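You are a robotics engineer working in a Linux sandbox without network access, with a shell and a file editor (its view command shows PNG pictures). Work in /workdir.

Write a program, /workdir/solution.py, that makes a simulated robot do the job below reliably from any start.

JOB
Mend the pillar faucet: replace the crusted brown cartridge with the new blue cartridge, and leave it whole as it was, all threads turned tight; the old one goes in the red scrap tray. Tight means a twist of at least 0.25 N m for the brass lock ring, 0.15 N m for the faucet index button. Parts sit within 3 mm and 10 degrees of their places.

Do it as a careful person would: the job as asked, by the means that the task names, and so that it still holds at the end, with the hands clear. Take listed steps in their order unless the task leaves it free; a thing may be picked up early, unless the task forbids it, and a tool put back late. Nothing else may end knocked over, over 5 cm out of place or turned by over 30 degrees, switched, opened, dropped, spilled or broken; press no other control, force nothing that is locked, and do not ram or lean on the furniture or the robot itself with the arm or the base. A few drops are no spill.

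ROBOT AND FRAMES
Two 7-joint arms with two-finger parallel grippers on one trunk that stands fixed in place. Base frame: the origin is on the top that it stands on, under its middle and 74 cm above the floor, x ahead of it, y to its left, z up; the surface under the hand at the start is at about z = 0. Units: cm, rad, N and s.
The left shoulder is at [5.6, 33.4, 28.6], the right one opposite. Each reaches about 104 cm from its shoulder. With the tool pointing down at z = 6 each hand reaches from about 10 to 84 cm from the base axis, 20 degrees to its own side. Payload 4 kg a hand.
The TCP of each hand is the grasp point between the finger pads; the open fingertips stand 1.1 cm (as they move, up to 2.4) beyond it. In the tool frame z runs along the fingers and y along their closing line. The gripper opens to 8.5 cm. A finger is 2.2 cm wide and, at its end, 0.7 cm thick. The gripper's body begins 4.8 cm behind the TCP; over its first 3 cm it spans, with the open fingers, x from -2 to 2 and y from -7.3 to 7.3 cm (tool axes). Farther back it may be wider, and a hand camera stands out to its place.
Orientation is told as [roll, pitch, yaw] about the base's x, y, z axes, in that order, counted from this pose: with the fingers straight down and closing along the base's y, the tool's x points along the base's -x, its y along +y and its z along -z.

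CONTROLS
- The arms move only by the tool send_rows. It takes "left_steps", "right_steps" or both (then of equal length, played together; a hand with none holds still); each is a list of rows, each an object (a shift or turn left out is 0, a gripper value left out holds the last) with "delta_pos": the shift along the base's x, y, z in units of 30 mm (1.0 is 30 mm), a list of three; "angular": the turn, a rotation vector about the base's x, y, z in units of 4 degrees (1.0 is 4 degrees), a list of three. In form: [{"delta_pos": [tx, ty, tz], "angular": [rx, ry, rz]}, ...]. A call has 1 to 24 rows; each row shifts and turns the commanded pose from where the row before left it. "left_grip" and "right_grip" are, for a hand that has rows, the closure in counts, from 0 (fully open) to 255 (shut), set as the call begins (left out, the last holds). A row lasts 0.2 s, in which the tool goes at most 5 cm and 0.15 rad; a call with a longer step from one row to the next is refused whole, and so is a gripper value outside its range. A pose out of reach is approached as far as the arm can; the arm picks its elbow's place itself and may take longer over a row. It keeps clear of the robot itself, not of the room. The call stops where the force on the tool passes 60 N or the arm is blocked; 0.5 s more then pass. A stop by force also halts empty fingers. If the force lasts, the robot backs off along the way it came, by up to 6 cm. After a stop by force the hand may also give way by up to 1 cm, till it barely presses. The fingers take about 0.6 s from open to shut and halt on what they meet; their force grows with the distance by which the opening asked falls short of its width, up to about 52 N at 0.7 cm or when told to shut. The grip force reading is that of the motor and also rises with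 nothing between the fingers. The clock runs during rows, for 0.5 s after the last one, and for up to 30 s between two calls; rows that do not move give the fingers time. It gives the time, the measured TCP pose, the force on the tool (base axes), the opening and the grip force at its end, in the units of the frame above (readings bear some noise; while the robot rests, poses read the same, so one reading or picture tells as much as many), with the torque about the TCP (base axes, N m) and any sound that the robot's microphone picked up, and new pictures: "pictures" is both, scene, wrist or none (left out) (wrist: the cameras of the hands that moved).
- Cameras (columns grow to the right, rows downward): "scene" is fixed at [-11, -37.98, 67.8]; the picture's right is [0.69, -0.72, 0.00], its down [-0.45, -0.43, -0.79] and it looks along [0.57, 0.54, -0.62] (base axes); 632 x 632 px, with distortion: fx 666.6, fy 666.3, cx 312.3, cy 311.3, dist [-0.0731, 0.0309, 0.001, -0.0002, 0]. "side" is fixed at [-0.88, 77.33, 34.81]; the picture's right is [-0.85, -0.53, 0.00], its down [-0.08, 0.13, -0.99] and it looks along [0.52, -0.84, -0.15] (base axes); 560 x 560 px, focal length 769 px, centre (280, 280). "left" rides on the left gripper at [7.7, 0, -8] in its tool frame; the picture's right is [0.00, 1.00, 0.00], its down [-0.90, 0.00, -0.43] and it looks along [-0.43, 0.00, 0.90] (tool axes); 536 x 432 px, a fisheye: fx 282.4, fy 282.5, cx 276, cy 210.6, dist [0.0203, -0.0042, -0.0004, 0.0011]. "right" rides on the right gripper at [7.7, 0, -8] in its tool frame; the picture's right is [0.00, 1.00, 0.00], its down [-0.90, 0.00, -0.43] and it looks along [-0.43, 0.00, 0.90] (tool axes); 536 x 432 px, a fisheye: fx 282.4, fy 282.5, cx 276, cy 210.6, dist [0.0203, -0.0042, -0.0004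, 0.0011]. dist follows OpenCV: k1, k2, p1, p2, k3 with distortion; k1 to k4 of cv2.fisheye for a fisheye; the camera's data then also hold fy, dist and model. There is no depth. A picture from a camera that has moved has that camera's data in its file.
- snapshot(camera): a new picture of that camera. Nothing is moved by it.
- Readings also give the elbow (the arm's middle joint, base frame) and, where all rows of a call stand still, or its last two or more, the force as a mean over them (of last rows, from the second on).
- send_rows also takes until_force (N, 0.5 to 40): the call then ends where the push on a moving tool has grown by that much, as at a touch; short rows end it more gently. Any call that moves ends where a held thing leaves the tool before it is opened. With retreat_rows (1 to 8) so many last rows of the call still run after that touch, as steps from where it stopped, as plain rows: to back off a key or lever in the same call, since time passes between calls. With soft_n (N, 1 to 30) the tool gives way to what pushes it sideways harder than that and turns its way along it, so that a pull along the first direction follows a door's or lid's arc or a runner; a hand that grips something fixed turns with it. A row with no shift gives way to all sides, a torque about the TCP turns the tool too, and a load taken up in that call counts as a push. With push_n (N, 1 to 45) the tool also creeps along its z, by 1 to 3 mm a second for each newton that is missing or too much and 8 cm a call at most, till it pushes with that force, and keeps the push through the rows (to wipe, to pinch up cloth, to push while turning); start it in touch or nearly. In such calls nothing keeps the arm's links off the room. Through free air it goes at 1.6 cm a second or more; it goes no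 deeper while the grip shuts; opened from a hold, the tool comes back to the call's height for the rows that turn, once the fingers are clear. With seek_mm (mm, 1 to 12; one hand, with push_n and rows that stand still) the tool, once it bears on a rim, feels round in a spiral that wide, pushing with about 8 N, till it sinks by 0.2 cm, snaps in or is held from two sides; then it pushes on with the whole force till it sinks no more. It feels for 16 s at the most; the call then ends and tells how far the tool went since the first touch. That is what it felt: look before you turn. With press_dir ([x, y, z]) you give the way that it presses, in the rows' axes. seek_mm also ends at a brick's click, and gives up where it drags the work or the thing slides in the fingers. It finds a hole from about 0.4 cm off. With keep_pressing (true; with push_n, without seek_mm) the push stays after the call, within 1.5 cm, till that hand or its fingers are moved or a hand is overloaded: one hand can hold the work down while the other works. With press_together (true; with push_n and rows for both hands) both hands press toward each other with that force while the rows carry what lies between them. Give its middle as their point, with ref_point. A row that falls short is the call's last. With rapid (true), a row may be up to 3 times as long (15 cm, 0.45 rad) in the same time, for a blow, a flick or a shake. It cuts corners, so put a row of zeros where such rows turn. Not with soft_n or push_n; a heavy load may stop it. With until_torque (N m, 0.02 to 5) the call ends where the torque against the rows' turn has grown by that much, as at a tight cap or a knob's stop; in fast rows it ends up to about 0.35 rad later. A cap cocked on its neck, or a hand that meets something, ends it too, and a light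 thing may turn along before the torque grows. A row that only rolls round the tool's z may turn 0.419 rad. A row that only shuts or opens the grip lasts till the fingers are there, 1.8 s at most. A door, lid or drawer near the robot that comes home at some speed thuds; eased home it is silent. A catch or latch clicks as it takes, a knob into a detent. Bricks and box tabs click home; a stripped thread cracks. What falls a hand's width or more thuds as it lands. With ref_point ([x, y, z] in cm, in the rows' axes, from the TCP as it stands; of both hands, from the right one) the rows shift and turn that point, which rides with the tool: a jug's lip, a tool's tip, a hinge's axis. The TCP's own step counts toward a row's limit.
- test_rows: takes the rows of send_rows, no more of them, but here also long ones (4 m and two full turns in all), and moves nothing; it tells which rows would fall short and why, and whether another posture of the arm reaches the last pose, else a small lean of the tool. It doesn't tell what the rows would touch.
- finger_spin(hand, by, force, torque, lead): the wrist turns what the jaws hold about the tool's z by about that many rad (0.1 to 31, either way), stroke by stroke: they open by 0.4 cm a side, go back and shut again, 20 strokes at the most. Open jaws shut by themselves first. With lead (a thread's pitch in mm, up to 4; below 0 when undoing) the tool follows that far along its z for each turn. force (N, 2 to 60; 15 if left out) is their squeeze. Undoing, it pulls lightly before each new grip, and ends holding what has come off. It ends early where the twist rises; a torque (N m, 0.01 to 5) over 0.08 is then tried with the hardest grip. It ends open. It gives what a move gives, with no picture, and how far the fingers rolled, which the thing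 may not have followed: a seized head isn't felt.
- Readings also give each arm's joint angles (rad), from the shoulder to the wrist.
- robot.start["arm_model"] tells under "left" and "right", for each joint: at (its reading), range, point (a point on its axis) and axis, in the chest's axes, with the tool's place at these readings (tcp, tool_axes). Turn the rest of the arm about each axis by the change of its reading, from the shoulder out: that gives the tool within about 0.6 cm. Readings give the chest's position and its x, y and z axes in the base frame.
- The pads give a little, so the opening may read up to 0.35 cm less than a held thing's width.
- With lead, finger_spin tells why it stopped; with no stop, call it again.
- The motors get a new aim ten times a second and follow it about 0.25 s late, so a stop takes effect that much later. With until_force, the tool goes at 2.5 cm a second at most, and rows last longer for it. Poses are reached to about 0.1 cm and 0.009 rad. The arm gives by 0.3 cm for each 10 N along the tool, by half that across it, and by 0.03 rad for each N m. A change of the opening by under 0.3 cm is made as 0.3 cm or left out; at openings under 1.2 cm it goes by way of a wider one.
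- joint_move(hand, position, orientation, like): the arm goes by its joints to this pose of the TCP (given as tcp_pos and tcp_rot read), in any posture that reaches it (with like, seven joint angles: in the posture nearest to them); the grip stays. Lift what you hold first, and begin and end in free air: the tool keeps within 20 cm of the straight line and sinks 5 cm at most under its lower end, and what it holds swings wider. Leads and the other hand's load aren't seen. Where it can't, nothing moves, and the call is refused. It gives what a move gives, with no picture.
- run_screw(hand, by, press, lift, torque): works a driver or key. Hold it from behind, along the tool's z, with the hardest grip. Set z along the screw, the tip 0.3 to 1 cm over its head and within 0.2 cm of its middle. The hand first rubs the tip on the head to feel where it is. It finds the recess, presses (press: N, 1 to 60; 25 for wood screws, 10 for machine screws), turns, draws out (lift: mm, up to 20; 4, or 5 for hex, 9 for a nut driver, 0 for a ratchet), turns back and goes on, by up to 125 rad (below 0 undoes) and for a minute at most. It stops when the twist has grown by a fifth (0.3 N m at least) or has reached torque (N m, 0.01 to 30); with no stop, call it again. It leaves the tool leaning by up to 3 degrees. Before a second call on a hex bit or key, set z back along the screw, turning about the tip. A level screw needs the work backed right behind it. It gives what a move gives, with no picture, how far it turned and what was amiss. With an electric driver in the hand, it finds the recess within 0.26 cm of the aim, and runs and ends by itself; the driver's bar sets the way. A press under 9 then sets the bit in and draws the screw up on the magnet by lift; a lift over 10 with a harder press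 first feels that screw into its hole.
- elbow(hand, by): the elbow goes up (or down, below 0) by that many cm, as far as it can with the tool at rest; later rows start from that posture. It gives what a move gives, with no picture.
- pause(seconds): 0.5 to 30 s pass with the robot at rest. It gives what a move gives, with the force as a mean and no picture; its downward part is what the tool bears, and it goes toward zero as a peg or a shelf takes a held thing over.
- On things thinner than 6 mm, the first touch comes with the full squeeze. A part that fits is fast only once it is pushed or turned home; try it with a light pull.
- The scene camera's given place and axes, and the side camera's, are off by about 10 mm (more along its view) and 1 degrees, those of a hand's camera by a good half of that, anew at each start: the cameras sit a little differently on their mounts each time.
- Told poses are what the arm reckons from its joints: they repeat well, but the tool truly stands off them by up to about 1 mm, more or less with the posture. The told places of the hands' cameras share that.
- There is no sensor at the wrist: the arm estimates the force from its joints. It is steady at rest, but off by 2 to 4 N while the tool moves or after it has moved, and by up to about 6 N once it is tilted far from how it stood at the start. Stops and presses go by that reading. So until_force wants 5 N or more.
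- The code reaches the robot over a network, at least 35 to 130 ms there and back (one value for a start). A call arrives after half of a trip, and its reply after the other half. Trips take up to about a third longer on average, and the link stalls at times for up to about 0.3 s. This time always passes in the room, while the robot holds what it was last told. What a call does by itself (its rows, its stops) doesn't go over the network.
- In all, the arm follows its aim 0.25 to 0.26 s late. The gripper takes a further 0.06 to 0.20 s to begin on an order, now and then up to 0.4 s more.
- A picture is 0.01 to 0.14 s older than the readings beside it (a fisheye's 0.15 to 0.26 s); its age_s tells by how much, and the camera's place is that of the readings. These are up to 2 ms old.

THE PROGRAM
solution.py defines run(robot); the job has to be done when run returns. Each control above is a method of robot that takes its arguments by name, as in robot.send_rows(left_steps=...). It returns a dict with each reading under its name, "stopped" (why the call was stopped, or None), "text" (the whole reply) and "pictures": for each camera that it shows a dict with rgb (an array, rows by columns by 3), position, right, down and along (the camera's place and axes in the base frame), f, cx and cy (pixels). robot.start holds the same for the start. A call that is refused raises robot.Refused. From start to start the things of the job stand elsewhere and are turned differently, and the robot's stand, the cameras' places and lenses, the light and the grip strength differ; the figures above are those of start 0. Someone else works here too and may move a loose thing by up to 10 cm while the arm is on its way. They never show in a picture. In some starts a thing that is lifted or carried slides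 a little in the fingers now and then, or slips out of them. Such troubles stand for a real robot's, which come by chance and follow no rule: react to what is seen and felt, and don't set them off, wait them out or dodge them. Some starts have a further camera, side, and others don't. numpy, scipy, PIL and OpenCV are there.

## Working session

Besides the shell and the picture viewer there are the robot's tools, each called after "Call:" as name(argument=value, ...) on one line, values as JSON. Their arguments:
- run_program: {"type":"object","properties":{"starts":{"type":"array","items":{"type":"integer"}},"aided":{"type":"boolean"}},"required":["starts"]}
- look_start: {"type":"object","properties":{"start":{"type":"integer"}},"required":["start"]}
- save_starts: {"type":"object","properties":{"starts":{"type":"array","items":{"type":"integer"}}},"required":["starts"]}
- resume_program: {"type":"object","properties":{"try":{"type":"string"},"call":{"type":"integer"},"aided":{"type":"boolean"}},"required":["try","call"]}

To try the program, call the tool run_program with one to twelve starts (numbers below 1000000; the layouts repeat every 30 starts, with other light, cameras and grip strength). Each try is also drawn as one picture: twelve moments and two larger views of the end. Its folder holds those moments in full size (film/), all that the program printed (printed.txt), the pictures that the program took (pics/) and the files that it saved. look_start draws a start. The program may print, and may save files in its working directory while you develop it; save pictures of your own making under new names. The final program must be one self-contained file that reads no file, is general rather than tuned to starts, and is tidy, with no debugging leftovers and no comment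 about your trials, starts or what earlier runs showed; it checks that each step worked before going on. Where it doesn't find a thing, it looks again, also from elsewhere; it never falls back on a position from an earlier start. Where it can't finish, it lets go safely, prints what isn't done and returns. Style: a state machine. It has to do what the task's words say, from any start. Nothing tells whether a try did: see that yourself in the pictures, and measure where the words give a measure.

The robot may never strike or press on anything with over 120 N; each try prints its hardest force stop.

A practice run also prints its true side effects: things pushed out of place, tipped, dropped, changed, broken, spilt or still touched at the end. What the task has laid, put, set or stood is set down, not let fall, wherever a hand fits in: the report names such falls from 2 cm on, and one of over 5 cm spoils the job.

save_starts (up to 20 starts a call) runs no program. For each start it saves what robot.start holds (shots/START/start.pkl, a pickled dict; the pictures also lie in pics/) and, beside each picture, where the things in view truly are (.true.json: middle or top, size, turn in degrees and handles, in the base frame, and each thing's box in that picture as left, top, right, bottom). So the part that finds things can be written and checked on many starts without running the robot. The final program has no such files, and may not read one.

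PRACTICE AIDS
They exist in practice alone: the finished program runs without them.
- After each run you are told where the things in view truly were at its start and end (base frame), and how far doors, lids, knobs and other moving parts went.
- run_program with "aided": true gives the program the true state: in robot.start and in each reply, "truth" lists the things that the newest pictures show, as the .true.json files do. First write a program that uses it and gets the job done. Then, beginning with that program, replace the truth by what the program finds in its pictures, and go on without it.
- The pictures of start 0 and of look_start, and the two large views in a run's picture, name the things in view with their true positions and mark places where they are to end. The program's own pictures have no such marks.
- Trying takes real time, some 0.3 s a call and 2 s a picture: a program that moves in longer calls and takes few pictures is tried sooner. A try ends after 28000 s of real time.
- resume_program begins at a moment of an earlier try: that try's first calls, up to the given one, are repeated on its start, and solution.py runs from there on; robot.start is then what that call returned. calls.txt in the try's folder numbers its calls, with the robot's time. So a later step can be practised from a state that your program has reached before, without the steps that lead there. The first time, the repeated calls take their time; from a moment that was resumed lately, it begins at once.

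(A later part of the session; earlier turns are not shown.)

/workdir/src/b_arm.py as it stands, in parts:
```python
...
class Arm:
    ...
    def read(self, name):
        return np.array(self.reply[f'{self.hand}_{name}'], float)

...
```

Call:
run_program(starts=[1,2,3,7,8,13,14,20], aided=true)

```text
start 1: the program ran to its end; ended at 524 s after 359 calls; force stops 0; side effects: none; picture: runs/020_start1/film.png
truly, at the start (base frame, cm): pillar faucet on its stone block middle [27.2, 10.9, 5.4], turned -92.0 degrees; new blue cartridge middle [22.6, 31.0, 4.8], turned 138.0 degrees; cross handle middle [27.2, 8.9, 12.8], turned -92.0 degrees; faucet bell shroud middle [27.2, 8.9, 10.3], turned -92.0 degrees; faucet index button middle [27.2, 8.9, 14.4], turned -92.0 degrees; crusted brown cartridge middle [27.2, 8.9, 10.7], turned -92.0 degrees; red scrap tray top [29.5, -5.1, 1.2], turned -87.0 degrees; red scrap tray middle [29.5, -5.1, 2.0], turned -87.0 degrees; faucet leaflet middle [61.5, 2.4, 13.3], turned -89.0 degrees; left sliding door middle [80.0, 17.0, 29.5], slid to 51.9 (shut 0.0, open 51.9); grey work board middle [32.0, 12.1, 0.4], turned -87.0 degrees
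truly, at the end (base frame, cm): pillar faucet on its stone block middle [27.1, 10.8, 5.4], turned -93.0 degrees; new blue cartridge middle [27.1, 8.8, 10.7], turned -93.0 degrees; cross handle middle [40.5, 13.0, 1.7], turned -75.0 degrees; faucet bell shroud middle [27.0, 8.8, 10.3], turned -93.0 degrees; faucet index button middle [37.8, 5.8, 1.5], turned -36.0 degrees; crusted brown cartridge middle [29.5, -5.0, 5.2], turned -121.0 degrees; red scrap tray top [29.5, -5.0, 1.2], turned -87.0 degrees; grey work board middle [32.0, 12.1, 0.4], turned -87.0 degrees; red scrap tray middle [29.5, -5.0, 2.0], turned -87.0 degrees; faucet leaflet middle [61.5, 2.4, 13.3], turned -89.0 degrees
truly, parts that move: left sliding door slides from 0 (shut) to 519 (open) mm: 519 at the start, 519 to 519 on the way, 519 at the end
FAILED fit shroud Dropped('the part slipped out of the fingers')

start 2: the program ran to its end; ended at 651 s after 436 calls; force stops 0; side effects: none; picture: runs/020_start2/film.png
truly, at the start (base frame, cm): pillar faucet on its stone block middle [32.8, 9.3, 5.4], turned -84.0 degrees; new blue cartridge middle [25.9, 29.3, 4.8], turned 68.0 degrees; cross handle middle [33.0, 7.3, 12.8], turned -84.0 degrees; faucet bell shroud middle [33.0, 7.3, 10.3], turned -84.0 degrees; faucet index button middle [33.0, 7.3, 14.4], turned -84.0 degrees; red scrap tray top [26.0, -7.5, 1.2], turned -97.0 degrees; faucet leaflet middle [61.4, 9.3, 13.3], turned -89.0 degrees; red scrap tray middle [26.0, -7.5, 2.0], turned -97.0 degrees; left sliding door middle [80.0, 17.0, 29.5], slid to 51.9 (shut 0.0, open 51.9); grey work board middle [31.6, 8.9, 0.4], turned -97.0 degrees
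truly, at the end (base frame, cm): pillar faucet on its stone block middle [32.7, 9.3, 5.4], turned -84.0 degrees; new blue cartridge middle [32.9, 7.3, 10.7], turned -85.0 degrees; cross handle middle [32.9, 7.3, 12.8], turned -84.0 degrees; faucet bell shroud middle [32.9, 7.3, 10.3], turned -90.0 degrees; faucet index button middle [32.9, 7.3, 14.4], turned -167.0 degrees; crusted brown cartridge middle [26.0, -7.5, 5.2], turned -120.0 degrees; red scrap tray top [26.0, -7.5, 1.2], turned -97.0 degrees; grey work board middle [31.6, 8.9, 0.4], turned -97.0 degrees; red scrap tray middle [26.0, -7.5, 2.0], turned -97.0 degrees; faucet leaflet middle [61.4, 9.3, 13.3], turned -89.0 degrees
truly, parts that move: left sliding door slides from 0 (shut) to 519 (open) mm: 519 at the start, 519 to 519 on the way, 519 at the end

start 3: the program ran to its end; ended at 376 s after 249 calls; force stops 0; side effects: none; picture: runs/020_start3/film.png
truly, at the start (base frame, cm): pillar faucet on its stone block middle [32.9, 11.3, 5.4], turned -115.0 degrees; new blue cartridge middle [23.4, 26.8, 4.8], turned 47.0 degrees; cross handle middle [32.0, 9.5, 12.8], turned -115.0 degrees; faucet bell shroud middle [32.0, 9.5, 10.3], turned -115.0 degrees; faucet index button middle [32.0, 9.5, 14.4], turned -115.0 degrees; red scrap tray top [26.5, -4.9, 1.2], turned -95.0 degrees; faucet leaflet middle [61.2, 15.4, 13.3], turned -88.0 degrees; grey work board middle [31.5, 11.8, 0.4], turned -95.0 degrees; red scrap tray middle [26.5, -4.9, 2.0], turned -95.0 degrees; left sliding door middle [80.0, 17.0, 29.5], slid to 51.9 (shut 0.0, open 51.9)
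truly, at the end (base frame, cm): pillar faucet on its stone block middle [32.9, 11.1, 5.4], turned -115.0 degrees; new blue cartridge middle [32.0, 9.3, 10.8], turned -115.0 degrees; cross handle middle [35.4, 26.0, 1.7], turned -135.0 degrees; brass lock ring middle [38.0, -11.4, 1.7], turned -116.0 degrees; faucet bell shroud middle [38.7, -3.4, 2.3], turned -120.0 degrees; faucet index button middle [22.3, 14.1, 1.5], turned -82.0 degrees; crusted brown cartridge middle [26.5, -4.8, 5.2], turned -129.0 degrees; red scrap tray top [26.6, -4.9, 1.2], turned -95.0 degrees; red scrap tray middle [26.6, -4.9, 2.0], turned -95.0 degrees; grey work board middle [31.6, 11.7, 0.4], turned -95.0 degrees; faucet leaflet middle [61.2, 15.4, 13.3], turned -88.0 degrees
truly, parts that move: left sliding door slides from 0 (shut) to 519 (open) mm: 519 at the start, 519 to 519 on the way, 519 at the end
FAILED pick ring Dropped('the part slipped out of the fingers')

start 7: the program ran to its end; ended at 678 s after 481 calls; force stops 0; side effects: none; picture: runs/020_start7/film.png
truly, at the start (base frame, cm): pillar faucet on its stone block middle [29.0, 7.3, 5.4], turned -86.0 degrees; new blue cartridge middle [19.3, 5.5, 4.8], turned 176.0 degrees; cross handle middle [29.2, 5.3, 12.8], turned -86.0 degrees; faucet bell shroud middle [29.2, 5.3, 10.3], turned -86.0 degrees; faucet index button middle [29.2, 5.3, 14.4], turned -86.0 degrees; red scrap tray top [26.2, -12.3, 1.2], turned -88.0 degrees; faucet leaflet middle [56.3, 16.5, 13.3], turned -90.0 degrees; left sliding door middle [75.0, 17.0, 29.5], slid to 51.9 (shut 0.0, open 51.9); red scrap tray middle [26.2, -12.3, 2.0], turned -88.0 degrees; grey work board middle [29.0, 4.8, 0.4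], turned -88.0 degrees
truly, at the end (base frame, cm): pillar faucet on its stone block middle [28.9, 7.3, 5.4], turned -86.0 degrees; new blue cartridge middle [29.1, 5.4, 10.7], turned -87.0 degrees; cross handle middle [29.1, 5.4, 12.8], turned -87.0 degrees; faucet bell shroud middle [29.1, 5.3, 10.3], turned -86.0 degrees; faucet index button middle [29.1, 5.3, 14.4], turned -171.0 degrees; crusted brown cartridge middle [25.9, -12.2, 5.2], turned -126.0 degrees; red scrap tray top [26.1, -12.3, 1.2], turned -88.0 degrees; grey work board middle [28.9, 4.8, 0.4], turned -88.0 degrees; red scrap tray middle [26.1, -12.3, 2.0], turned -88.0 degrees; faucet leaflet middle [56.3, 16.5, 13.3], turned -90.0 degrees
truly, parts that move: left sliding door slides from 0 (shut) to 519 (open) mm: 519 at the start, 519 to 519 on the way, 519 at the end

start 8: the program ran to its end; ended at 303 s after 208 calls; force stops 0; side effects: none; picture: runs/020_start8/film.png
truly, at the start (base frame, cm): pillar faucet on its stone block middle [31.2, 15.7, 5.4], turned -111.0 degrees; new blue cartridge middle [16.3, 22.9, 4.8], turned -153.0 degrees; cross handle middle [30.4, 13.8, 12.8], turned -111.0 degrees; faucet bell shroud middle [30.4, 13.8, 10.3], turned -111.0 degrees; faucet index button middle [30.4, 13.8, 14.4], turned -111.0 degrees; red scrap tray top [25.4, -2.2, 1.2], turned -89.0 degrees; faucet leaflet middle [54.5, 12.2, 13.3], turned -88.0 degrees; red scrap tray middle [25.4, -2.2, 2.0], turned -89.0 degrees; left sliding door middle [75.0, 17.0, 29.5], slid to 51.9 (shut 0.0, open 51.9); grey work board middle [28.7, 14.9, 0.4], turned -89.0 degrees
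truly, at the end (base frame, cm): pillar faucet on its stone block middle [31.2, 15.5, 5.4], turned -111.0 degrees; new blue cartridge middle [16.4, 22.9, 4.8], turned -153.0 degrees; cross handle middle [23.9, 30.3, 1.7], turned -105.0 degrees; brass lock ring middle [19.2, 13.2, 1.7], turned -87.0 degrees; faucet bell shroud middle [37.5, -4.4, 2.3], turned -120.0 degrees; faucet index button middle [37.4, 2.5, 1.5], turned -57.0 degrees; crusted brown cartridge middle [25.3, -2.2, 5.2], turned -120.0 degrees; red scrap tray top [25.5, -2.1, 1.2], turned -89.0 degrees; grey work board middle [28.8, 14.9, 0.4], turned -89.0 degrees; red scrap tray middle [25.5, -2.1, 2.0], turned -89.0 degrees; faucet leaflet middle [54.5, 12.2, 13.3], turned -88.0 degrees
truly, parts that move: left sliding door slides from 0 (shut) to 519 (open) mm: 519 at the start, 519 to 519 on the way, 519 at the end
FAILED pick new Trouble('a place is out of reach')

start 13: the program ran to its end; ended at 315 s after 214 calls; force stops 0; side effects: none; picture: runs/020_start13/film.png
truly, at the start (base frame, cm): pillar faucet on its stone block middle [18.9, -0.7, 5.4], turned -83.0 degrees; new blue cartridge middle [16.7, 12.0, 4.8], turned 38.0 degrees; cross handle middle [19.1, -2.7, 12.8], turned -83.0 degrees; faucet bell shroud middle [19.1, -2.7, 10.3], turned -83.0 degrees; faucet index button middle [19.1, -2.7, 14.4], turned -83.0 degrees; red scrap tray top [21.0, -17.7, 1.2], turned -87.0 degrees; faucet leaflet middle [51.1, -9.2, 13.3], turned -91.0 degrees; left sliding door middle [70.0, 2.0, 29.5], slid to 51.9 (shut 0.0, open 51.9); grey work board middle [23.7, -0.6, 0.4], turned -87.0 degrees; red scrap tray middle [21.0, -17.7, 2.0], turned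 -87.0 degrees
truly, at the end (base frame, cm): pillar faucet on its stone block middle [19.0, -0.9, 5.4], turned -84.0 degrees; new blue cartridge middle [16.7, 12.0, 4.8], turned 38.0 degrees; cross handle middle [31.0, 6.3, 1.7], turned -75.0 degrees; brass lock ring middle [27.4, 14.1, 1.7], turned -64.0 degrees; faucet bell shroud middle [32.8, -9.7, 2.3], turned -90.0 degrees; faucet index button middle [30.4, -1.7, 1.5], turned -95.0 degrees; crusted brown cartridge middle [21.0, -17.6, 5.2], turned -120.0 degrees; red scrap tray top [21.0, -17.7, 1.2], turned -87.0 degrees; grey work board middle [23.7, -0.5, 0.4], turned -87.0 degrees; red scrap tray middle [21.0, -17.7, 2.0], turned -87.0 degrees; faucet leaflet middle [51.1, -9.2, 13.3], turned -91.0 degrees
truly, parts that move: left sliding door slides from 0 (shut) to 519 (open) mm: 519 at the start, 519 to 519 on the way, 519 at the end
FAILED pick new Refused('row 1 steps farther than a row can; nothing moved')

start 14: the program ran to its end; ended at 647 s after 455 calls; force stops 0; side effects: none; picture: runs/020_start14/film.png
truly, at the start (base frame, cm): pillar faucet on its stone block middle [34.6, -6.9, 5.4], turned -90.0 degrees; new blue cartridge middle [25.8, 15.4, 4.8], turned 132.0 degrees; cross handle middle [34.6, -8.9, 12.8], turned -90.0 degrees; faucet bell shroud middle [34.6, -8.9, 10.3], turned -90.0 degrees; faucet index button middle [34.6, -8.9, 14.4], turned -90.0 degrees; red scrap tray top [28.5, -22.1, 1.2], turned -94.0 degrees; faucet leaflet middle [61.9, -7.8, 13.3], turned -91.0 degrees; left sliding door middle [80.0, 2.0, 29.5], slid to 51.9 (shut 0.0, open 51.9); grey work board middle [33.0, -5.4, 0.4], turned -94.0 degrees; red scrap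 tray middle [28.5, -22.1, 2.0], turned -94.0 degrees
truly, at the end (base frame, cm): pillar faucet on its stone block middle [34.5, -7.1, 5.4], turned -91.0 degrees; new blue cartridge middle [34.5, -9.1, 10.7], turned -92.0 degrees; cross handle middle [34.5, -9.1, 12.8], turned -91.0 degrees; faucet bell shroud middle [34.4, -9.1, 10.3], turned -92.0 degrees; faucet index button middle [34.4, -9.1, 14.4], turned -169.0 degrees; crusted brown cartridge middle [28.6, -22.1, 5.2], turned -127.0 degrees; red scrap tray top [28.5, -22.1, 1.2], turned -94.0 degrees; grey work board middle [33.1, -5.3, 0.4], turned -94.0 degrees; red scrap tray middle [28.5, -22.1, 2.0], turned -94.0 degrees; faucet leaflet middle [61.9, -7.8, 13.3], turned -91.0 degrees
truly, parts that move: left sliding door slides from 0 (shut) to 519 (open) mm: 519 at the start, 519 to 519 on the way, 519 at the end

start 20: the program ran to its end; ended at 640 s after 456 calls; force stops 0; side effects: none; picture: runs/020_start20/film.png
truly, at the start (base frame, cm): pillar faucet on its stone block middle [28.1, 9.8, 5.4], turned -68.0 degrees; new blue cartridge middle [16.3, 10.2, 4.8], turned -96.0 degrees; cross handle middle [28.8, 7.9, 12.8], turned -68.0 degrees; faucet bell shroud middle [28.8, 7.9, 10.3], turned -68.0 degrees; faucet index button middle [28.8, 7.9, 14.4], turned -68.0 degrees; red scrap tray top [25.1, -7.8, 1.2], turned -86.0 degrees; faucet leaflet middle [55.0, 20.7, 13.3], turned -91.0 degrees; left sliding door middle [75.0, 22.0, 29.5], slid to 51.9 (shut 0.0, open 51.9); red scrap tray middle [25.1, -7.8, 2.0], turned -86.0 degrees; grey work board middle [27.3, 9.4, 0.4], turned -86.0 degrees
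truly, at the end (base frame, cm): pillar faucet on its stone block middle [28.1, 9.8, 5.4], turned -69.0 degrees; new blue cartridge middle [28.9, 8.0, 10.7], turned -68.0 degrees; cross handle middle [28.9, 8.0, 12.8], turned -68.0 degrees; faucet bell shroud middle [28.8, 8.0, 10.3], turned -68.0 degrees; faucet index button middle [28.8, 8.0, 14.4], turned -146.0 degrees; crusted brown cartridge middle [25.4, -7.7, 5.2], turned -30.0 degrees; red scrap tray top [25.1, -7.7, 1.2], turned -86.0 degrees; grey work board middle [27.3, 9.5, 0.4], turned -86.0 degrees; red scrap tray middle [25.1, -7.7, 2.0], turned -86.0 degrees; faucet leaflet middle [55.0, 20.7, 13.3], turned -91.0 degrees
truly, parts that move: left sliding door slides from 0 (shut) to 519 (open) mm: 519 at the start, 519 to 519 on the way, 519 at the end
```

```bash
cd /workdir; for s in 1 3 13; do echo "=== $s"; grep -v "^  File\|^    [a-z^~]" runs/020_start$s/my_log.txt | tail -n 26 | cut -c1-215; done
```

```text
=== 1
   look 56 rest_shroud
     T faucet bell shroud [27.0, 8.8, 10.4] -93.0 tilt 0
[506.6] r n=1 d=[0.0 0.0 0.0] w=0.00 o=6.8: p=[27.05 8.81 11.27] rot=[-0.002 0.0 -0.045] F=[-1.0 -0.1 1.2] Tz=0.13 w=6.75 gf=0.1 j7=1.796 e=[21 -14 63]
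[507.8] r n=3 d=[0.0 0.0 4.02] w=-0.00 o=None: p=[27.05 8.78 15.3] rot=[-0.002 -0.002 -0.045] F=[-1.3 0.5 0.0] Tz=0.01 w=6.75 gf=0.2 j7=1.813 e=[20 -16 64]
[509.1] r n=1 d=[0.0 0.0 0.0] w=0.00 o=2.4: p=[27.05 8.78 15.28] rot=[-0.002 0.0 -0.045] F=[-1.4 0.5 -0.1] Tz=0.01 w=2.35 gf=0.1 j7=1.813 e=[20 -16 64]
[511.1] r n=9 d=[0.0 0.0 -1.7] w=0.00 o=None: p=[27.05 8.84 14.33] rot=[-0.002 0.0 -0.045] F=[-2.1 0.6 2.4] Tz=0.1 w=2.35 gf=0.0 j7=1.806 e=[21 -16 64]
     | stopped in row 7 (right hand): the force on the tool changed by as much as was asked; the commanded pose now lies on the row's line, as far along as t
[512.3] r n=3 d=[0.0 0.0 -0.3] w=0.00 o=None: p=[27.06 8.85 14.32] rot=[-0.002 -0.002 -0.045] F=[-2.6 -0.8 7.6] Tz=0.1 w=2.35 gf=0.1 j7=1.806 e=[21 -16 64]
[513.5] r n=3 d=[0.0 0.0 -0.3] w=0.00 o=None: p=[27.07 8.86 14.31] rot=[-0.002 -0.002 -0.045] F=[-3.3 -2.3 13.3] Tz=0.1 w=2.41 gf=0.8 j7=1.805 e=[21 -16 64]
[514.8] r n=3 d=[0.0 0.0 -0.3] w=0.00 o=None: p=[27.06 8.87 14.3] rot=[-0.002 -0.004 -0.046] F=[-2.7 -3.0 18.5] Tz=0.1 w=2.41 gf=2.4 j7=1.803 e=[21 -16 64]
[516.0] r n=3 d=[0.0 0.0 -0.3] w=0.00 o=None: p=[27.06 8.89 14.29] rot=[-0.002 -0.005 -0.046] F=[-3.3 -4.5 24.3] Tz=0.09 w=2.44 gf=3.6 j7=1.801 e=[21 -16 64]
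[517.2] r n=3 d=[0.0 0.0 -0.3] w=0.00 o=None: p=[27.07 8.89 14.28] rot=[0.0 -0.005 -0.046] F=[-4.5 -4.8 30.3] Tz=0.09 w=2.44 gf=4.2 j7=1.801 e=[21 -16 64]
[518.9] r n=3 d=[0.0 0.0 -0.3] w=0.00 o=None: p=[27.05 8.87 14.22] rot=[0.0 -0.005 -0.042] F=[-4.4 -5.9 33.9] Tz=0.17 w=2.21 gf=6.4 j7=1.801 e=[21 -16 64]
     | heard: snap
[519.8] r n=1 d=[0.0 0.0 2.77] w=0.00 o=None: p=[27.06 8.78 15.26] rot=[-0.005 -0.002 -0.044] F=[-1.4 3.0 3.3] Tz=0.03 w=2.41 gf=0.1 j7=1.808 e=[21 -16 64]
     | stopped in row 1 (right hand): the held thing left the tool; the commanded pose is now the measured one
Traceback (most recent call last):
<run_path>.Dropped: the part slipped out of the fingers

[521.0] r n=3 d=[0.0 0.0 0.0] w=0.00 o=None: p=[27.06 8.78 15.27] rot=[-0.005 -0.002 -0.044] F=[-1.4 3.1 3.3] Tz=0.03 w=2.35 gf=0.1 j7=1.806 e=[20 -16 64]
[522.3] r n=3 d=[0.0 0.0 0.0] w=0.00 o=None: p=[27.06 8.78 15.26] rot=[-0.005 -0.002 -0.044] F=[-1.4 3.1 3.3] Tz=0.03 w=2.35 gf=0.0 j7=1.806 e=[21 -16 64]
   look 57 failed
[523.6] r n=3 d=[0.0 0.0 10.74] w=0.00 o=None: p=[27.07 8.76 26.02] rot=[-0.004 -0.004 -0.044] F=[-1.9 2.0 0.5] Tz=-0.15 w=2.35 gf=0.1 j7=1.848 e=[18 -20 67]
   look 58 failed
=== 3
[356.7] r n=1 d=[0.0 0.0 0.0] w=0.00 o=None: p=[31.84 9.39 14.39] rot=[-0.007 0.0 2.693] F=[1.5 -1.8 -0.7] Tz=0.07 w=0.89 gf=43.9 j7=-1.299 e=[15 -11 63]
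[357.7] r n=1 d=[0.0 0.0 0.0] w=0.00 o=3.0: p=[31.84 9.39 14.39] rot=[-0.009 0.0 2.693] F=[1.8 -1.5 0.0] Tz=0.13 w=3.0 gf=0.1 j7=-1.299 e=[15 -11 63]
[358.9] r n=3 d=[0.0 0.0 5.11] w=0.00 o=None: p=[31.9 9.42 19.54] rot=[-0.009 0.0 2.693] F=[-0.7 -1.5 -0.5] Tz=-0.23 w=3.0 gf=0.1 j7=-1.321 e=[14 -13 65]
   look 43 fitted_new
== pick ring
[359.8] r n=1 d=[0.0 0.0 0.0] w=0.00 o=None: p=[31.89 9.43 19.49] rot=[-0.007 0.0 2.693] F=[-0.7 -1.5 -0.3] Tz=-0.23 w=3.0 gf=0.1 j7=-1.321 e=[14 -13 65]
[364.1] r n=18 d=[6.08 -20.56 0.0] w=2.54 o=6.0: p=[37.95 -11.1 19.58] rot=[-0.009 -0.003 -1.047] F=[1.5 0.2 1.2] Tz=0.13 w=6.0 gf=0.1 j7=1.398 e=[19 -28 68]
[365.5] r n=4 d=[-0.0 0.0 -12.9] w=0.00 o=6.0: p=[37.97 -11.15 6.64] rot=[-0.01 -0.003 -1.047] F=[0.0 -0.6 1.0] Tz=0.07 w=5.95 gf=0.0 j7=1.307 e=[27 -23 64]
   look 44 pick_ring
[366.6] r n=2 d=[0.05 -0.1 -2.65] w=0.00 o=None: p=[37.99 -11.22 4.01] rot=[-0.009 -0.003 -1.047] F=[1.6 -2.0 -0.4] Tz=0.1 w=6.0 gf=0.0 j7=1.29 e=[28 -22 63]
[367.6] r n=2 d=[0.01 -0.28 -0.06] w=0.00 o=None: p=[38.01 -11.53 3.91] rot=[-0.009 -0.003 -1.047] F=[-1.1 -0.7 1.9] Tz=0.1 w=6.0 gf=0.0 j7=1.293 e=[28 -22 63]
[368.4] r n=1 d=[0.0 0.0 -0.64] w=0.00 o=None: p=[38.03 -11.49 3.34] rot=[-0.009 -0.005 -1.047] F=[0.2 -1.2 1.1] Tz=0.16 w=5.95 gf=0.0 j7=1.29 e=[29 -22 62]
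[370.1] r n=1 d=[0.0 0.0 0.0] w=0.00 o=0.0: p=[38.02 -11.49 3.34] rot=[-0.009 -0.005 -1.047] F=[-0.7 -0.4 0.6] Tz=0.15 w=4.44 gf=43.9 j7=1.29 e=[29 -22 62]
[371.3] r n=2 d=[0.0 0.0 2.0] w=0.00 o=None: p=[38.0 -11.46 5.33] rot=[-0.009 -0.005 -1.047] F=[1.2 0.3 -1.7] Tz=-0.04 w=0.65 gf=3.1 j7=1.299 e=[28 -23 63]
     | stopped in row 2 (right hand): the held thing left the tool; the commanded pose is now the measured one
Traceback (most recent call last):
<run_path>.Dropped: the part slipped out of the fingers

[372.5] r n=3 d=[0.0 0.0 0.0] w=0.00 o=None: p=[38.0 -11.46 5.32] rot=[-0.009 -0.005 -1.047] F=[1.2 0.3 -1.7] Tz=-0.03 w=0.0 gf=32.0 j7=1.299 e=[28 -23 63]
[373.7] r n=3 d=[0.0 0.0 0.0] w=0.00 o=None: p=[38.0 -11.46 5.32] rot=[-0.009 -0.005 -1.047] F=[1.2 0.3 -1.7] Tz=-0.04 w=0.0 gf=32.0 j7=1.299 e=[28 -23 63]
   look 45 failed
[375.7] r n=6 d=[0.0 0.0 20.67] w=0.00 o=None: p=[38.0 -11.44 26.06] rot=[-0.007 -0.003 -1.047] F=[0.6 -0.1 -2.1] Tz=-0.01 w=0.0 gf=31.9 j7=1.415 e=[16 -30 69]
   look 46 failed
=== 13
[294.5] r n=2 d=[0.0 0.0 6.4] w=0.00 o=None: p=[20.96 -17.63 19.45] rot=[0.002 0.0 -0.519] F=[-1.3 -2.7 -0.9] Tz=-0.08 w=3.96 gf=0.1 j7=1.105 e=[20 -45 66]
[296.5] r elbow: p=[21.01 -17.66 19.46] rot=[-0.002 -0.002 -0.519] F=[-1.2 -2.7 0.2] Tz=-0.21 w=3.96 gf=0.0 j7=1.576 e=[9 -39 70]
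     | right hand out of reach, approached as far as the arm can: row 1
[301.2] r n=17 d=[-4.3 29.7 0.0] w=-2.33 o=3.0: p=[16.84 12.14 19.47] rot=[0.002 -0.005 -2.855] F=[-0.7 -2.6 0.5] Tz=-0.06 w=2.97 gf=0.0 j7=-1.253 e=[17 -16 65]
[302.5] r elbow: p=[16.81 12.13 19.51] rot=[0.0 -0.004 -2.852] F=[-1.8 -2.2 0.1] Tz=0.11 w=2.97 gf=0.1 j7=-1.134 e=[14 -15 66]
     | right hand out of reach, approached as far as the arm can: row 1
[303.5] r n=2 d=[0.0 0.0 -6.5] w=0.00 o=3.0: p=[16.74 12.14 12.97] rot=[0.002 -0.004 -2.852] F=[-0.5 -1.9 2.2] Tz=0.13 w=2.97 gf=0.2 j7=-1.154 e=[14 -12 64]
   look 34 round_new
[304.6] r n=2 d=[0.0 0.0 6.5] w=-0.00 o=None: p=[16.76 12.1 19.51] rot=[-0.002 -0.002 -2.852] F=[-1.7 -1.3 -0.3] Tz=0.1 w=2.97 gf=0.1 j7=-1.136 e=[14 -15 66]
[306.8] r n=6 d=[0.0 0.0 0.0] w=2.10 o=3.0: p=[16.81 12.14 19.49] rot=[0.002 -0.002 -0.756] F=[-2.3 -3.1 1.1] Tz=-0.18 w=2.97 gf=0.0 j7=0.15 e=[36 -12 49]
[310.0] r elbow: p=[16.76 12.12 19.51] rot=[0.002 -0.002 -0.749] F=[-0.5 -1.7 -1.0] Tz=-0.05 w=2.97 gf=0.1 j7=0.916 e=[15 -15 66]
     | right hand out of reach, approached as far as the arm can: row 1
[311.0] r n=2 d=[0.0 0.0 -6.5] w=-0.00 o=3.0: p=[16.77 12.14 12.95] rot=[0.002 -0.004 -0.749] F=[-0.7 -2.4 0.6] Tz=0.02 w=2.97 gf=0.1 j7=0.88 e=[16 -12 64]
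   look 35 round_new
Traceback (most recent call last):
Refused: row 1 steps farther than a row can; nothing moved

[312.3] r n=3 d=[0.0 0.0 0.0] w=0.00 o=None: p=[16.78 12.12 12.99] rot=[0.002 -0.004 -0.749] F=[-1.3 -2.3 0.7] Tz=0.02 w=2.97 gf=0.0 j7=0.88 e=[16 -12 64]
[313.5] r n=3 d=[0.0 0.0 0.0] w=0.00 o=None: p=[16.78 12.12 12.98] rot=[0.002 -0.004 -0.749] F=[-1.0 -2.3 0.6] Tz=0.02 w=2.97 gf=0.1 j7=0.88 e=[16 -12 64]
   look 36 failed
[315.0] r n=4 d=[0.0 0.0 13.0] w=-0.00 o=None: p=[16.78 12.08 26.03] rot=[0.003 -0.002 -0.749] F=[-0.6 -2.4 -0.3] Tz=0.01 w=2.97 gf=0.1 j7=0.929 e=[14 -18 67]
   look 37 failed
```

```bash
cd /workdir; for s in 1 2 3 7 8 13 14 20; do echo "=== $s"; python3 - <<EOF
import re
L = open('runs/020_start$s/my_log.txt').read().split('\n')
st=None; out=[]
for i,l in enumerate(L):
    if l.startswith('=='): st=l[3:]
    m = re.search(r'p=\[(\S+) (\S+) (\S+)\].*F=\[(\S+) (\S+) (\S+)\] Tz=(\S+) w=(\S+) gf=(\S+)', l)
    if m:
        if st=='take_off shroud' and ' 0.2] w' in l: out.append('S%s/%s'%(m[6],m[3]))
        if st=='take_off old' and ' 0.35] w' in l: out.append('O%s'%m[6])
        if st in('take_off ring','take_off button') and 'w=0.06 ' in l: out.append('%s%s'%(st[9],m[7]))
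        if st=='fit shroud' and ' -0.3] w' in l and i+1<len(L) and 'snap' in L[i+1]: out.append('snap@%s'%m[6])
        if st=='fit new' and ' -3.0] w' in l: out.append('N%s/%s'%(m[6],m[3]))
        if st=='take_off button' and 'o=0.0' in l and not any(o.startswith('gf') for o in out): out.append('gf'+m[9])
    if 'rests' in l or 'twist' in l or 'heard' in l: out.append('('+l.strip().replace('| heard: ','')+')')
print(' '.join(out))
EOF
done; grep -h "|" runs/020*/my_log.txt | sed -e 's/row [0-9]*//g' | cut -c1-110 | sort | uniq -c
```

```text
=== 1
gf51.7 b-0.07 b-0.16 b-0.03 b0.02 S-3.8/11.1 S-10.1/11.11 S-14.8/11.11 S-1.2/12.12 (pop) r-0.15 r0.03 r0.02 r0.18 O-6.4 O-7.6 O-7.9 O-7.9 O-7.6 O-5.3 O-5.5 O0.6 O0.3 (rests new 0.15) N22.5/14.82 N-0.1/14.35 (rests ring 0.09) (twist ring -0.07) (twist ring 0.57) (rests shroud -0.02) snap@33.9 (snap)
=== 2
gf39.9 b-0.25 b-0.23 b-0.35 b-0.23 S-2.7/11.16 S-8.6/11.16 S-14.6/11.16 S0.4/12.03 (pop) r-0.15 r0.06 r0.0 r0.09 O-8.3 O-12.5 O-13.4 O-12.3 O-13.3 O-13.4 O-9.3 O-0.6 O-0.4 (rests new 0.1) N19.1/14.75 N1.1/14.39 (rests ring 0.01) (twist ring 0.61) (rests shroud 0.03) snap@20.1 (snap) (rests handle 0.0) (rests button 0.01) (twist button 0.38)
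=== 3
gf44.2 b-0.2 b-0.04 b-0.04 b-0.07 S-4.3/11.12 S-10.4/11.12 S-14.7/11.12 S-0.4/12.15 (pop) r-0.06 r0.09 r0.05 r0.06 O-5.2 O-10.0 O-10.6 O-10.0 O-7.0 O-7.3 O0.3 O-2.0 O-2.1 (rests new 0.45) N31.5/14.64 N0.6/14.39
=== 7
gf40.6 b-0.07 b-0.17 b-0.22 b-0.1 S-4.6/11.15 S-10.9/11.15 S-1.7/11.78 (pop) r0.03 r0.0 r0.03 r-0.26 O-6.4 O-8.4 O-8.1 O-8.7 O-8.9 O-5.2 O-6.9 O0.5 O0.3 (rests new 0.2) N23.9/14.98 N2.2/14.49 N2.3/14.48 N2.0/14.47 (rests ring -0.01) (twist ring 0.03) (twist ring -0.2) (twist ring 0.61) (rests shroud 0.04) snap@25.8 (snap) (rests handle 0.05) (rests button 0.0) (twist button 0.03) (twist button 0.22)
=== 8
gf39.7 b-0.12 b-0.21 b-0.13 b-0.14 S-2.8/11.08 S-8.7/11.09 S-12.9/11.09 S-3.3/12.02 (pop) r-0.07 r-0.06 r-0.13 r-0.06 O-6.7 O-13.1 O-13.2 O-13.8 O-13.2 O-13.0 O-8.2 O-0.1 O-0.9
=== 13
gf36.7 b-0.15 b-0.05 b-0.15 b-0.01 S-5.0/11.1 S-11.7/11.1 S-0.8/11.74 (pop) r-0.09 r0.07 r0.0 r0.05 O-9.8 O-12.4 O-12.1 O-11.7 O-11.5 O-9.0 O-9.2 O-2.2 O-2.3
=== 14
gf42.9 b-0.01 b-0.13 b0.04 b0.0 S-4.3/11.13 S-10.8/11.13 S0.6/11.67 (pop) r-0.02 r0.08 r0.01 r0.02 O-10.9 O-13.3 O-16.1 O-14.8 O-14.1 O-8.8 O0.5 O0.2 O0.9 (rests new -0.27) N31.7/14.35 (rests ring 0.0) (twist ring 0.03) (twist ring 0.09) (twist ring 0.56) (rests shroud -0.08) snap@19.7 (snap) (rests handle -0.04) (rests button 0.05) (twist button 0.43)
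=== 20
gf42.2 b-0.14 b0.18 b0.12 b0.06 S-3.5/11.13 S-10.2/11.13 S-2.5/11.82 (pop) r0.11 r0.01 r0.02 r0.07 O-7.9 O-7.6 O-7.6 O-7.7 O-7.3 O-5.1 O-0.9 O-0.8 O-0.1 (rests new 0.08) N13.6/14.47 N1.7/14.42 N2.1/14.41 N0.5/14.4 (rests ring 0.0) (twist ring 0.52) (rests shroud 0.02) snap@27.4 (snap) (rests handle -0.01) (rests button -0.02) (twist button 0.2) (twist button 0.33)
      8      | heard: pop
      5      | heard: snap
     66      | right hand out of reach, approached as far as the arm can: 
      4      | right hand out of reach, approached as far as the arm can:  (: the arm would meet the other arm; short 
     81      | stopped in  (right hand): the force on the tool changed by as much as was asked; the commanded pose now
      2      | stopped in  (right hand): the held thing left the tool; the commanded pose is now the measured one
     16      | stopped in  (right hand): the torque grew by the amount asked; the commanded pose is now the measured o
      1      | the right tool went since the first touch: [-0.15, -0.16, -0.79]
```

```bash
cd /workdir; for s in 2 7; do echo "=== $s"; grep -E "^==|  T " runs/020_start$s/my_log.txt | grep -v -E "leaflet|board" | sed -e 's/     T //' -e 's/pillar faucet on its stone block/FAUCET/' -e 's/ tilt 0//' -e 's/faucet //' -e 's/, / /g' | tr '\n' ';' | sed -e 's/;==/\n==/g'; echo; done
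```

```text
=== 2
FAUCET [32.8 9.3 5.4] -84.0;new blue cartridge [25.9 29.3 4.8] 68.0;cross handle [33.0 7.3 12.8] -84.0;bell shroud [33.0 7.3 10.3] -84.0;index button [33.0 7.3 14.4] -84.0;red scrap tray [26.0 -7.5 2.0] -97.0
== survey None
== take_off button;index button [33.0 7.3 17.5] -41.0 tilt 1;crusted brown cartridge [33.0 7.3 10.7] -84.0
== park button;index button [22.5 4.5 2.5] -32.0 tilt 1;index button [22.5 4.5 1.5] -32.0
== take_off handle;cross handle [33.0 7.3 13.1] -84.0;cross handle [32.9 7.3 17.9] -84.0
== park handle;cross handle [35.0 25.1 2.7] -15.0;cross handle [35.0 25.1 1.7] -15.0
== take_off shroud;brass lock ring [33.0 7.3 9.9] -84.0;bell shroud [33.0 7.3 11.2] -84.0;bell shroud [33.0 7.4 18.6] -84.0
== park shroud;bell shroud [38.4 -4.4 3.3] -120.0;bell shroud [38.4 -4.5 2.3] -120.0
== take_off ring;brass lock ring [32.9 7.3 17.8] -35.0
== park ring;brass lock ring [37.3 -13.4 2.6] -56.0;brass lock ring [37.3 -13.4 1.7] -56.0
== take_off old;crusted brown cartridge [33.0 7.3 13.9] -84.0;crusted brown cartridge [33.0 7.3 17.4] -84.0
== scrap old;crusted brown cartridge [25.9 -7.5 9.9] -120.0;crusted brown cartridge [26.0 -7.6 6.1] -120.0;crusted brown cartridge [26.0 -7.5 5.2] -120.0
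== pick new;new blue cartridge [25.9 29.3 6.5] 68.0
== fit new;new blue cartridge [33.0 7.2 15.8] -84.0 tilt 1;new blue cartridge [33.0 7.3 14.3] -84.0;new blue cartridge [33.0 7.3 13.1] -84.0;new blue cartridge [33.1 7.4 10.8] -84.0
== pick ring;brass lock ring [37.3 -13.4 3.7] -56.0
== fit ring;brass lock ring [32.9 7.2 17.9] -149.0;brass lock ring [33.0 7.3 16.0] -149.0;brass lock ring [33.0 7.3 10.7] -149.0;brass lock ring [32.9 7.3 9.9] -102.0;brass lock ring [32.9 7.3 9.9] -159.0
== pick shroud;bell shroud [38.4 -4.4 4.3] -120.0
== fit shroud;bell shroud [33.2 7.3 18.7] -90.0;bell shroud [33.0 7.3 16.6] -90.0;bell shroud [33.0 7.4 10.4] -90.0
== pick handle;cross handle [35.1 25.2 3.8] -15.0 tilt 1
== fit handle;cross handle [33.1 7.3 17.9] -84.0 tilt 1;cross handle [32.9 7.3 16.1] -84.0;cross handle [33.0 7.3 12.8] -84.0
== pick button;index button [22.5 4.6 3.6] -32.0
== fit button;index button [33.1 7.3 17.6] -155.0;index button [32.9 7.3 15.8] -155.0;index button [32.9 7.3 15.0] -155.0;index button [32.9 7.3 14.5] -93.0;index button [32.9 7.3 14.4] -167.0
== finish None;
=== 7
FAUCET [29.0 7.3 5.4] -86.0;new blue cartridge [19.3 5.5 4.8] 176.0;cross handle [29.2 5.3 12.8] -86.0;bell shroud [29.2 5.3 10.3] -86.0;index button [29.2 5.3 14.4] -86.0;red scrap tray [26.2 -12.3 2.0] -88.0
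== survey None
== take_off button;index button [29.1 5.3 17.6] -46.0;crusted brown cartridge [29.1 5.3 10.7] -86.0
== park button;index button [36.8 -5.4 2.5] -70.0 tilt 1;index button [36.8 -5.3 1.5] -69.0
== take_off handle;cross handle [29.1 5.3 13.2] -86.0;cross handle [29.1 5.3 17.9] -86.0
== park handle;cross handle [28.8 22.4 2.7] -105.0;cross handle [28.8 22.4 1.7] -105.0
== take_off shroud;brass lock ring [29.1 5.3 9.9] -86.0;bell shroud [29.2 5.3 10.9] -86.0;bell shroud [29.1 5.3 18.7] -86.0
== park shroud;bell shroud [19.8 20.9 3.3] 145.0;bell shroud [19.8 21.0 2.3] 145.0
== take_off ring;brass lock ring [29.1 5.3 17.9] -34.0 tilt 1
== park ring;brass lock ring [37.9 -12.4 2.6] -57.0;brass lock ring [38.0 -12.4 1.7] -57.0
== take_off old;crusted brown cartridge [29.1 5.3 14.0] -86.0;crusted brown cartridge [29.1 5.2 17.4] -86.0
== scrap old;crusted brown cartridge [26.0 -12.4 9.9] -120.0;crusted brown cartridge [25.9 -12.3 6.2] -126.0;crusted brown cartridge [25.9 -12.3 5.2] -126.0
== pick new;new blue cartridge [19.2 5.4 6.8] 176.0
== fit new;new blue cartridge [29.1 5.3 15.7] -86.0 tilt 1;new blue cartridge [29.3 5.3 14.1] -86.0 tilt 1;new blue cartridge [29.2 5.3 13.1] -86.0 tilt 1;new blue cartridge [29.2 5.4 10.8] -86.0 tilt 1
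== pick ring;brass lock ring [38.0 -12.3 3.7] -57.0
== fit ring;brass lock ring [28.9 5.2 18.0] -148.0;brass lock ring [29.1 5.3 16.0] -148.0;brass lock ring [29.2 5.3 10.7] -148.0;brass lock ring [29.1 5.3 9.9] -96.0;new blue cartridge [29.2 5.3 10.7] -86.0;brass lock ring [29.1 5.3 9.9] -156.0
== pick shroud;bell shroud [19.8 21.1 4.3] 145.0
== fit shroud;bell shroud [29.0 5.3 18.6] -86.0;bell shroud [29.1 5.4 16.5] -86.0;bell shroud [29.1 5.3 10.4] -86.0
== pick handle;cross handle [28.7 22.4 3.7] -104.0 tilt 1
== fit handle;cross handle [29.0 5.4 17.8] -85.0 tilt 1;cross handle [29.1 5.3 16.0] -85.0 tilt 1;cross handle [29.2 5.4 12.8] -85.0 tilt 1;cross handle [29.2 5.4 12.8] -85.0
== pick button;index button [36.8 -5.3 3.5] -69.0 tilt 1
== fit button;index button [29.1 5.4 17.5] -160.0 tilt 1;index button [29.1 5.4 15.9] -160.0 tilt 1;cross handle [29.2 5.4 12.8] -87.0;index button [29.1 5.3 15.0] -160.0;index button [29.1 5.3 14.5] -74.0;index button [29.1 5.3 14.5] -115.0;index button [29.1 5.3 14.4] -171.0
== finish None;
```

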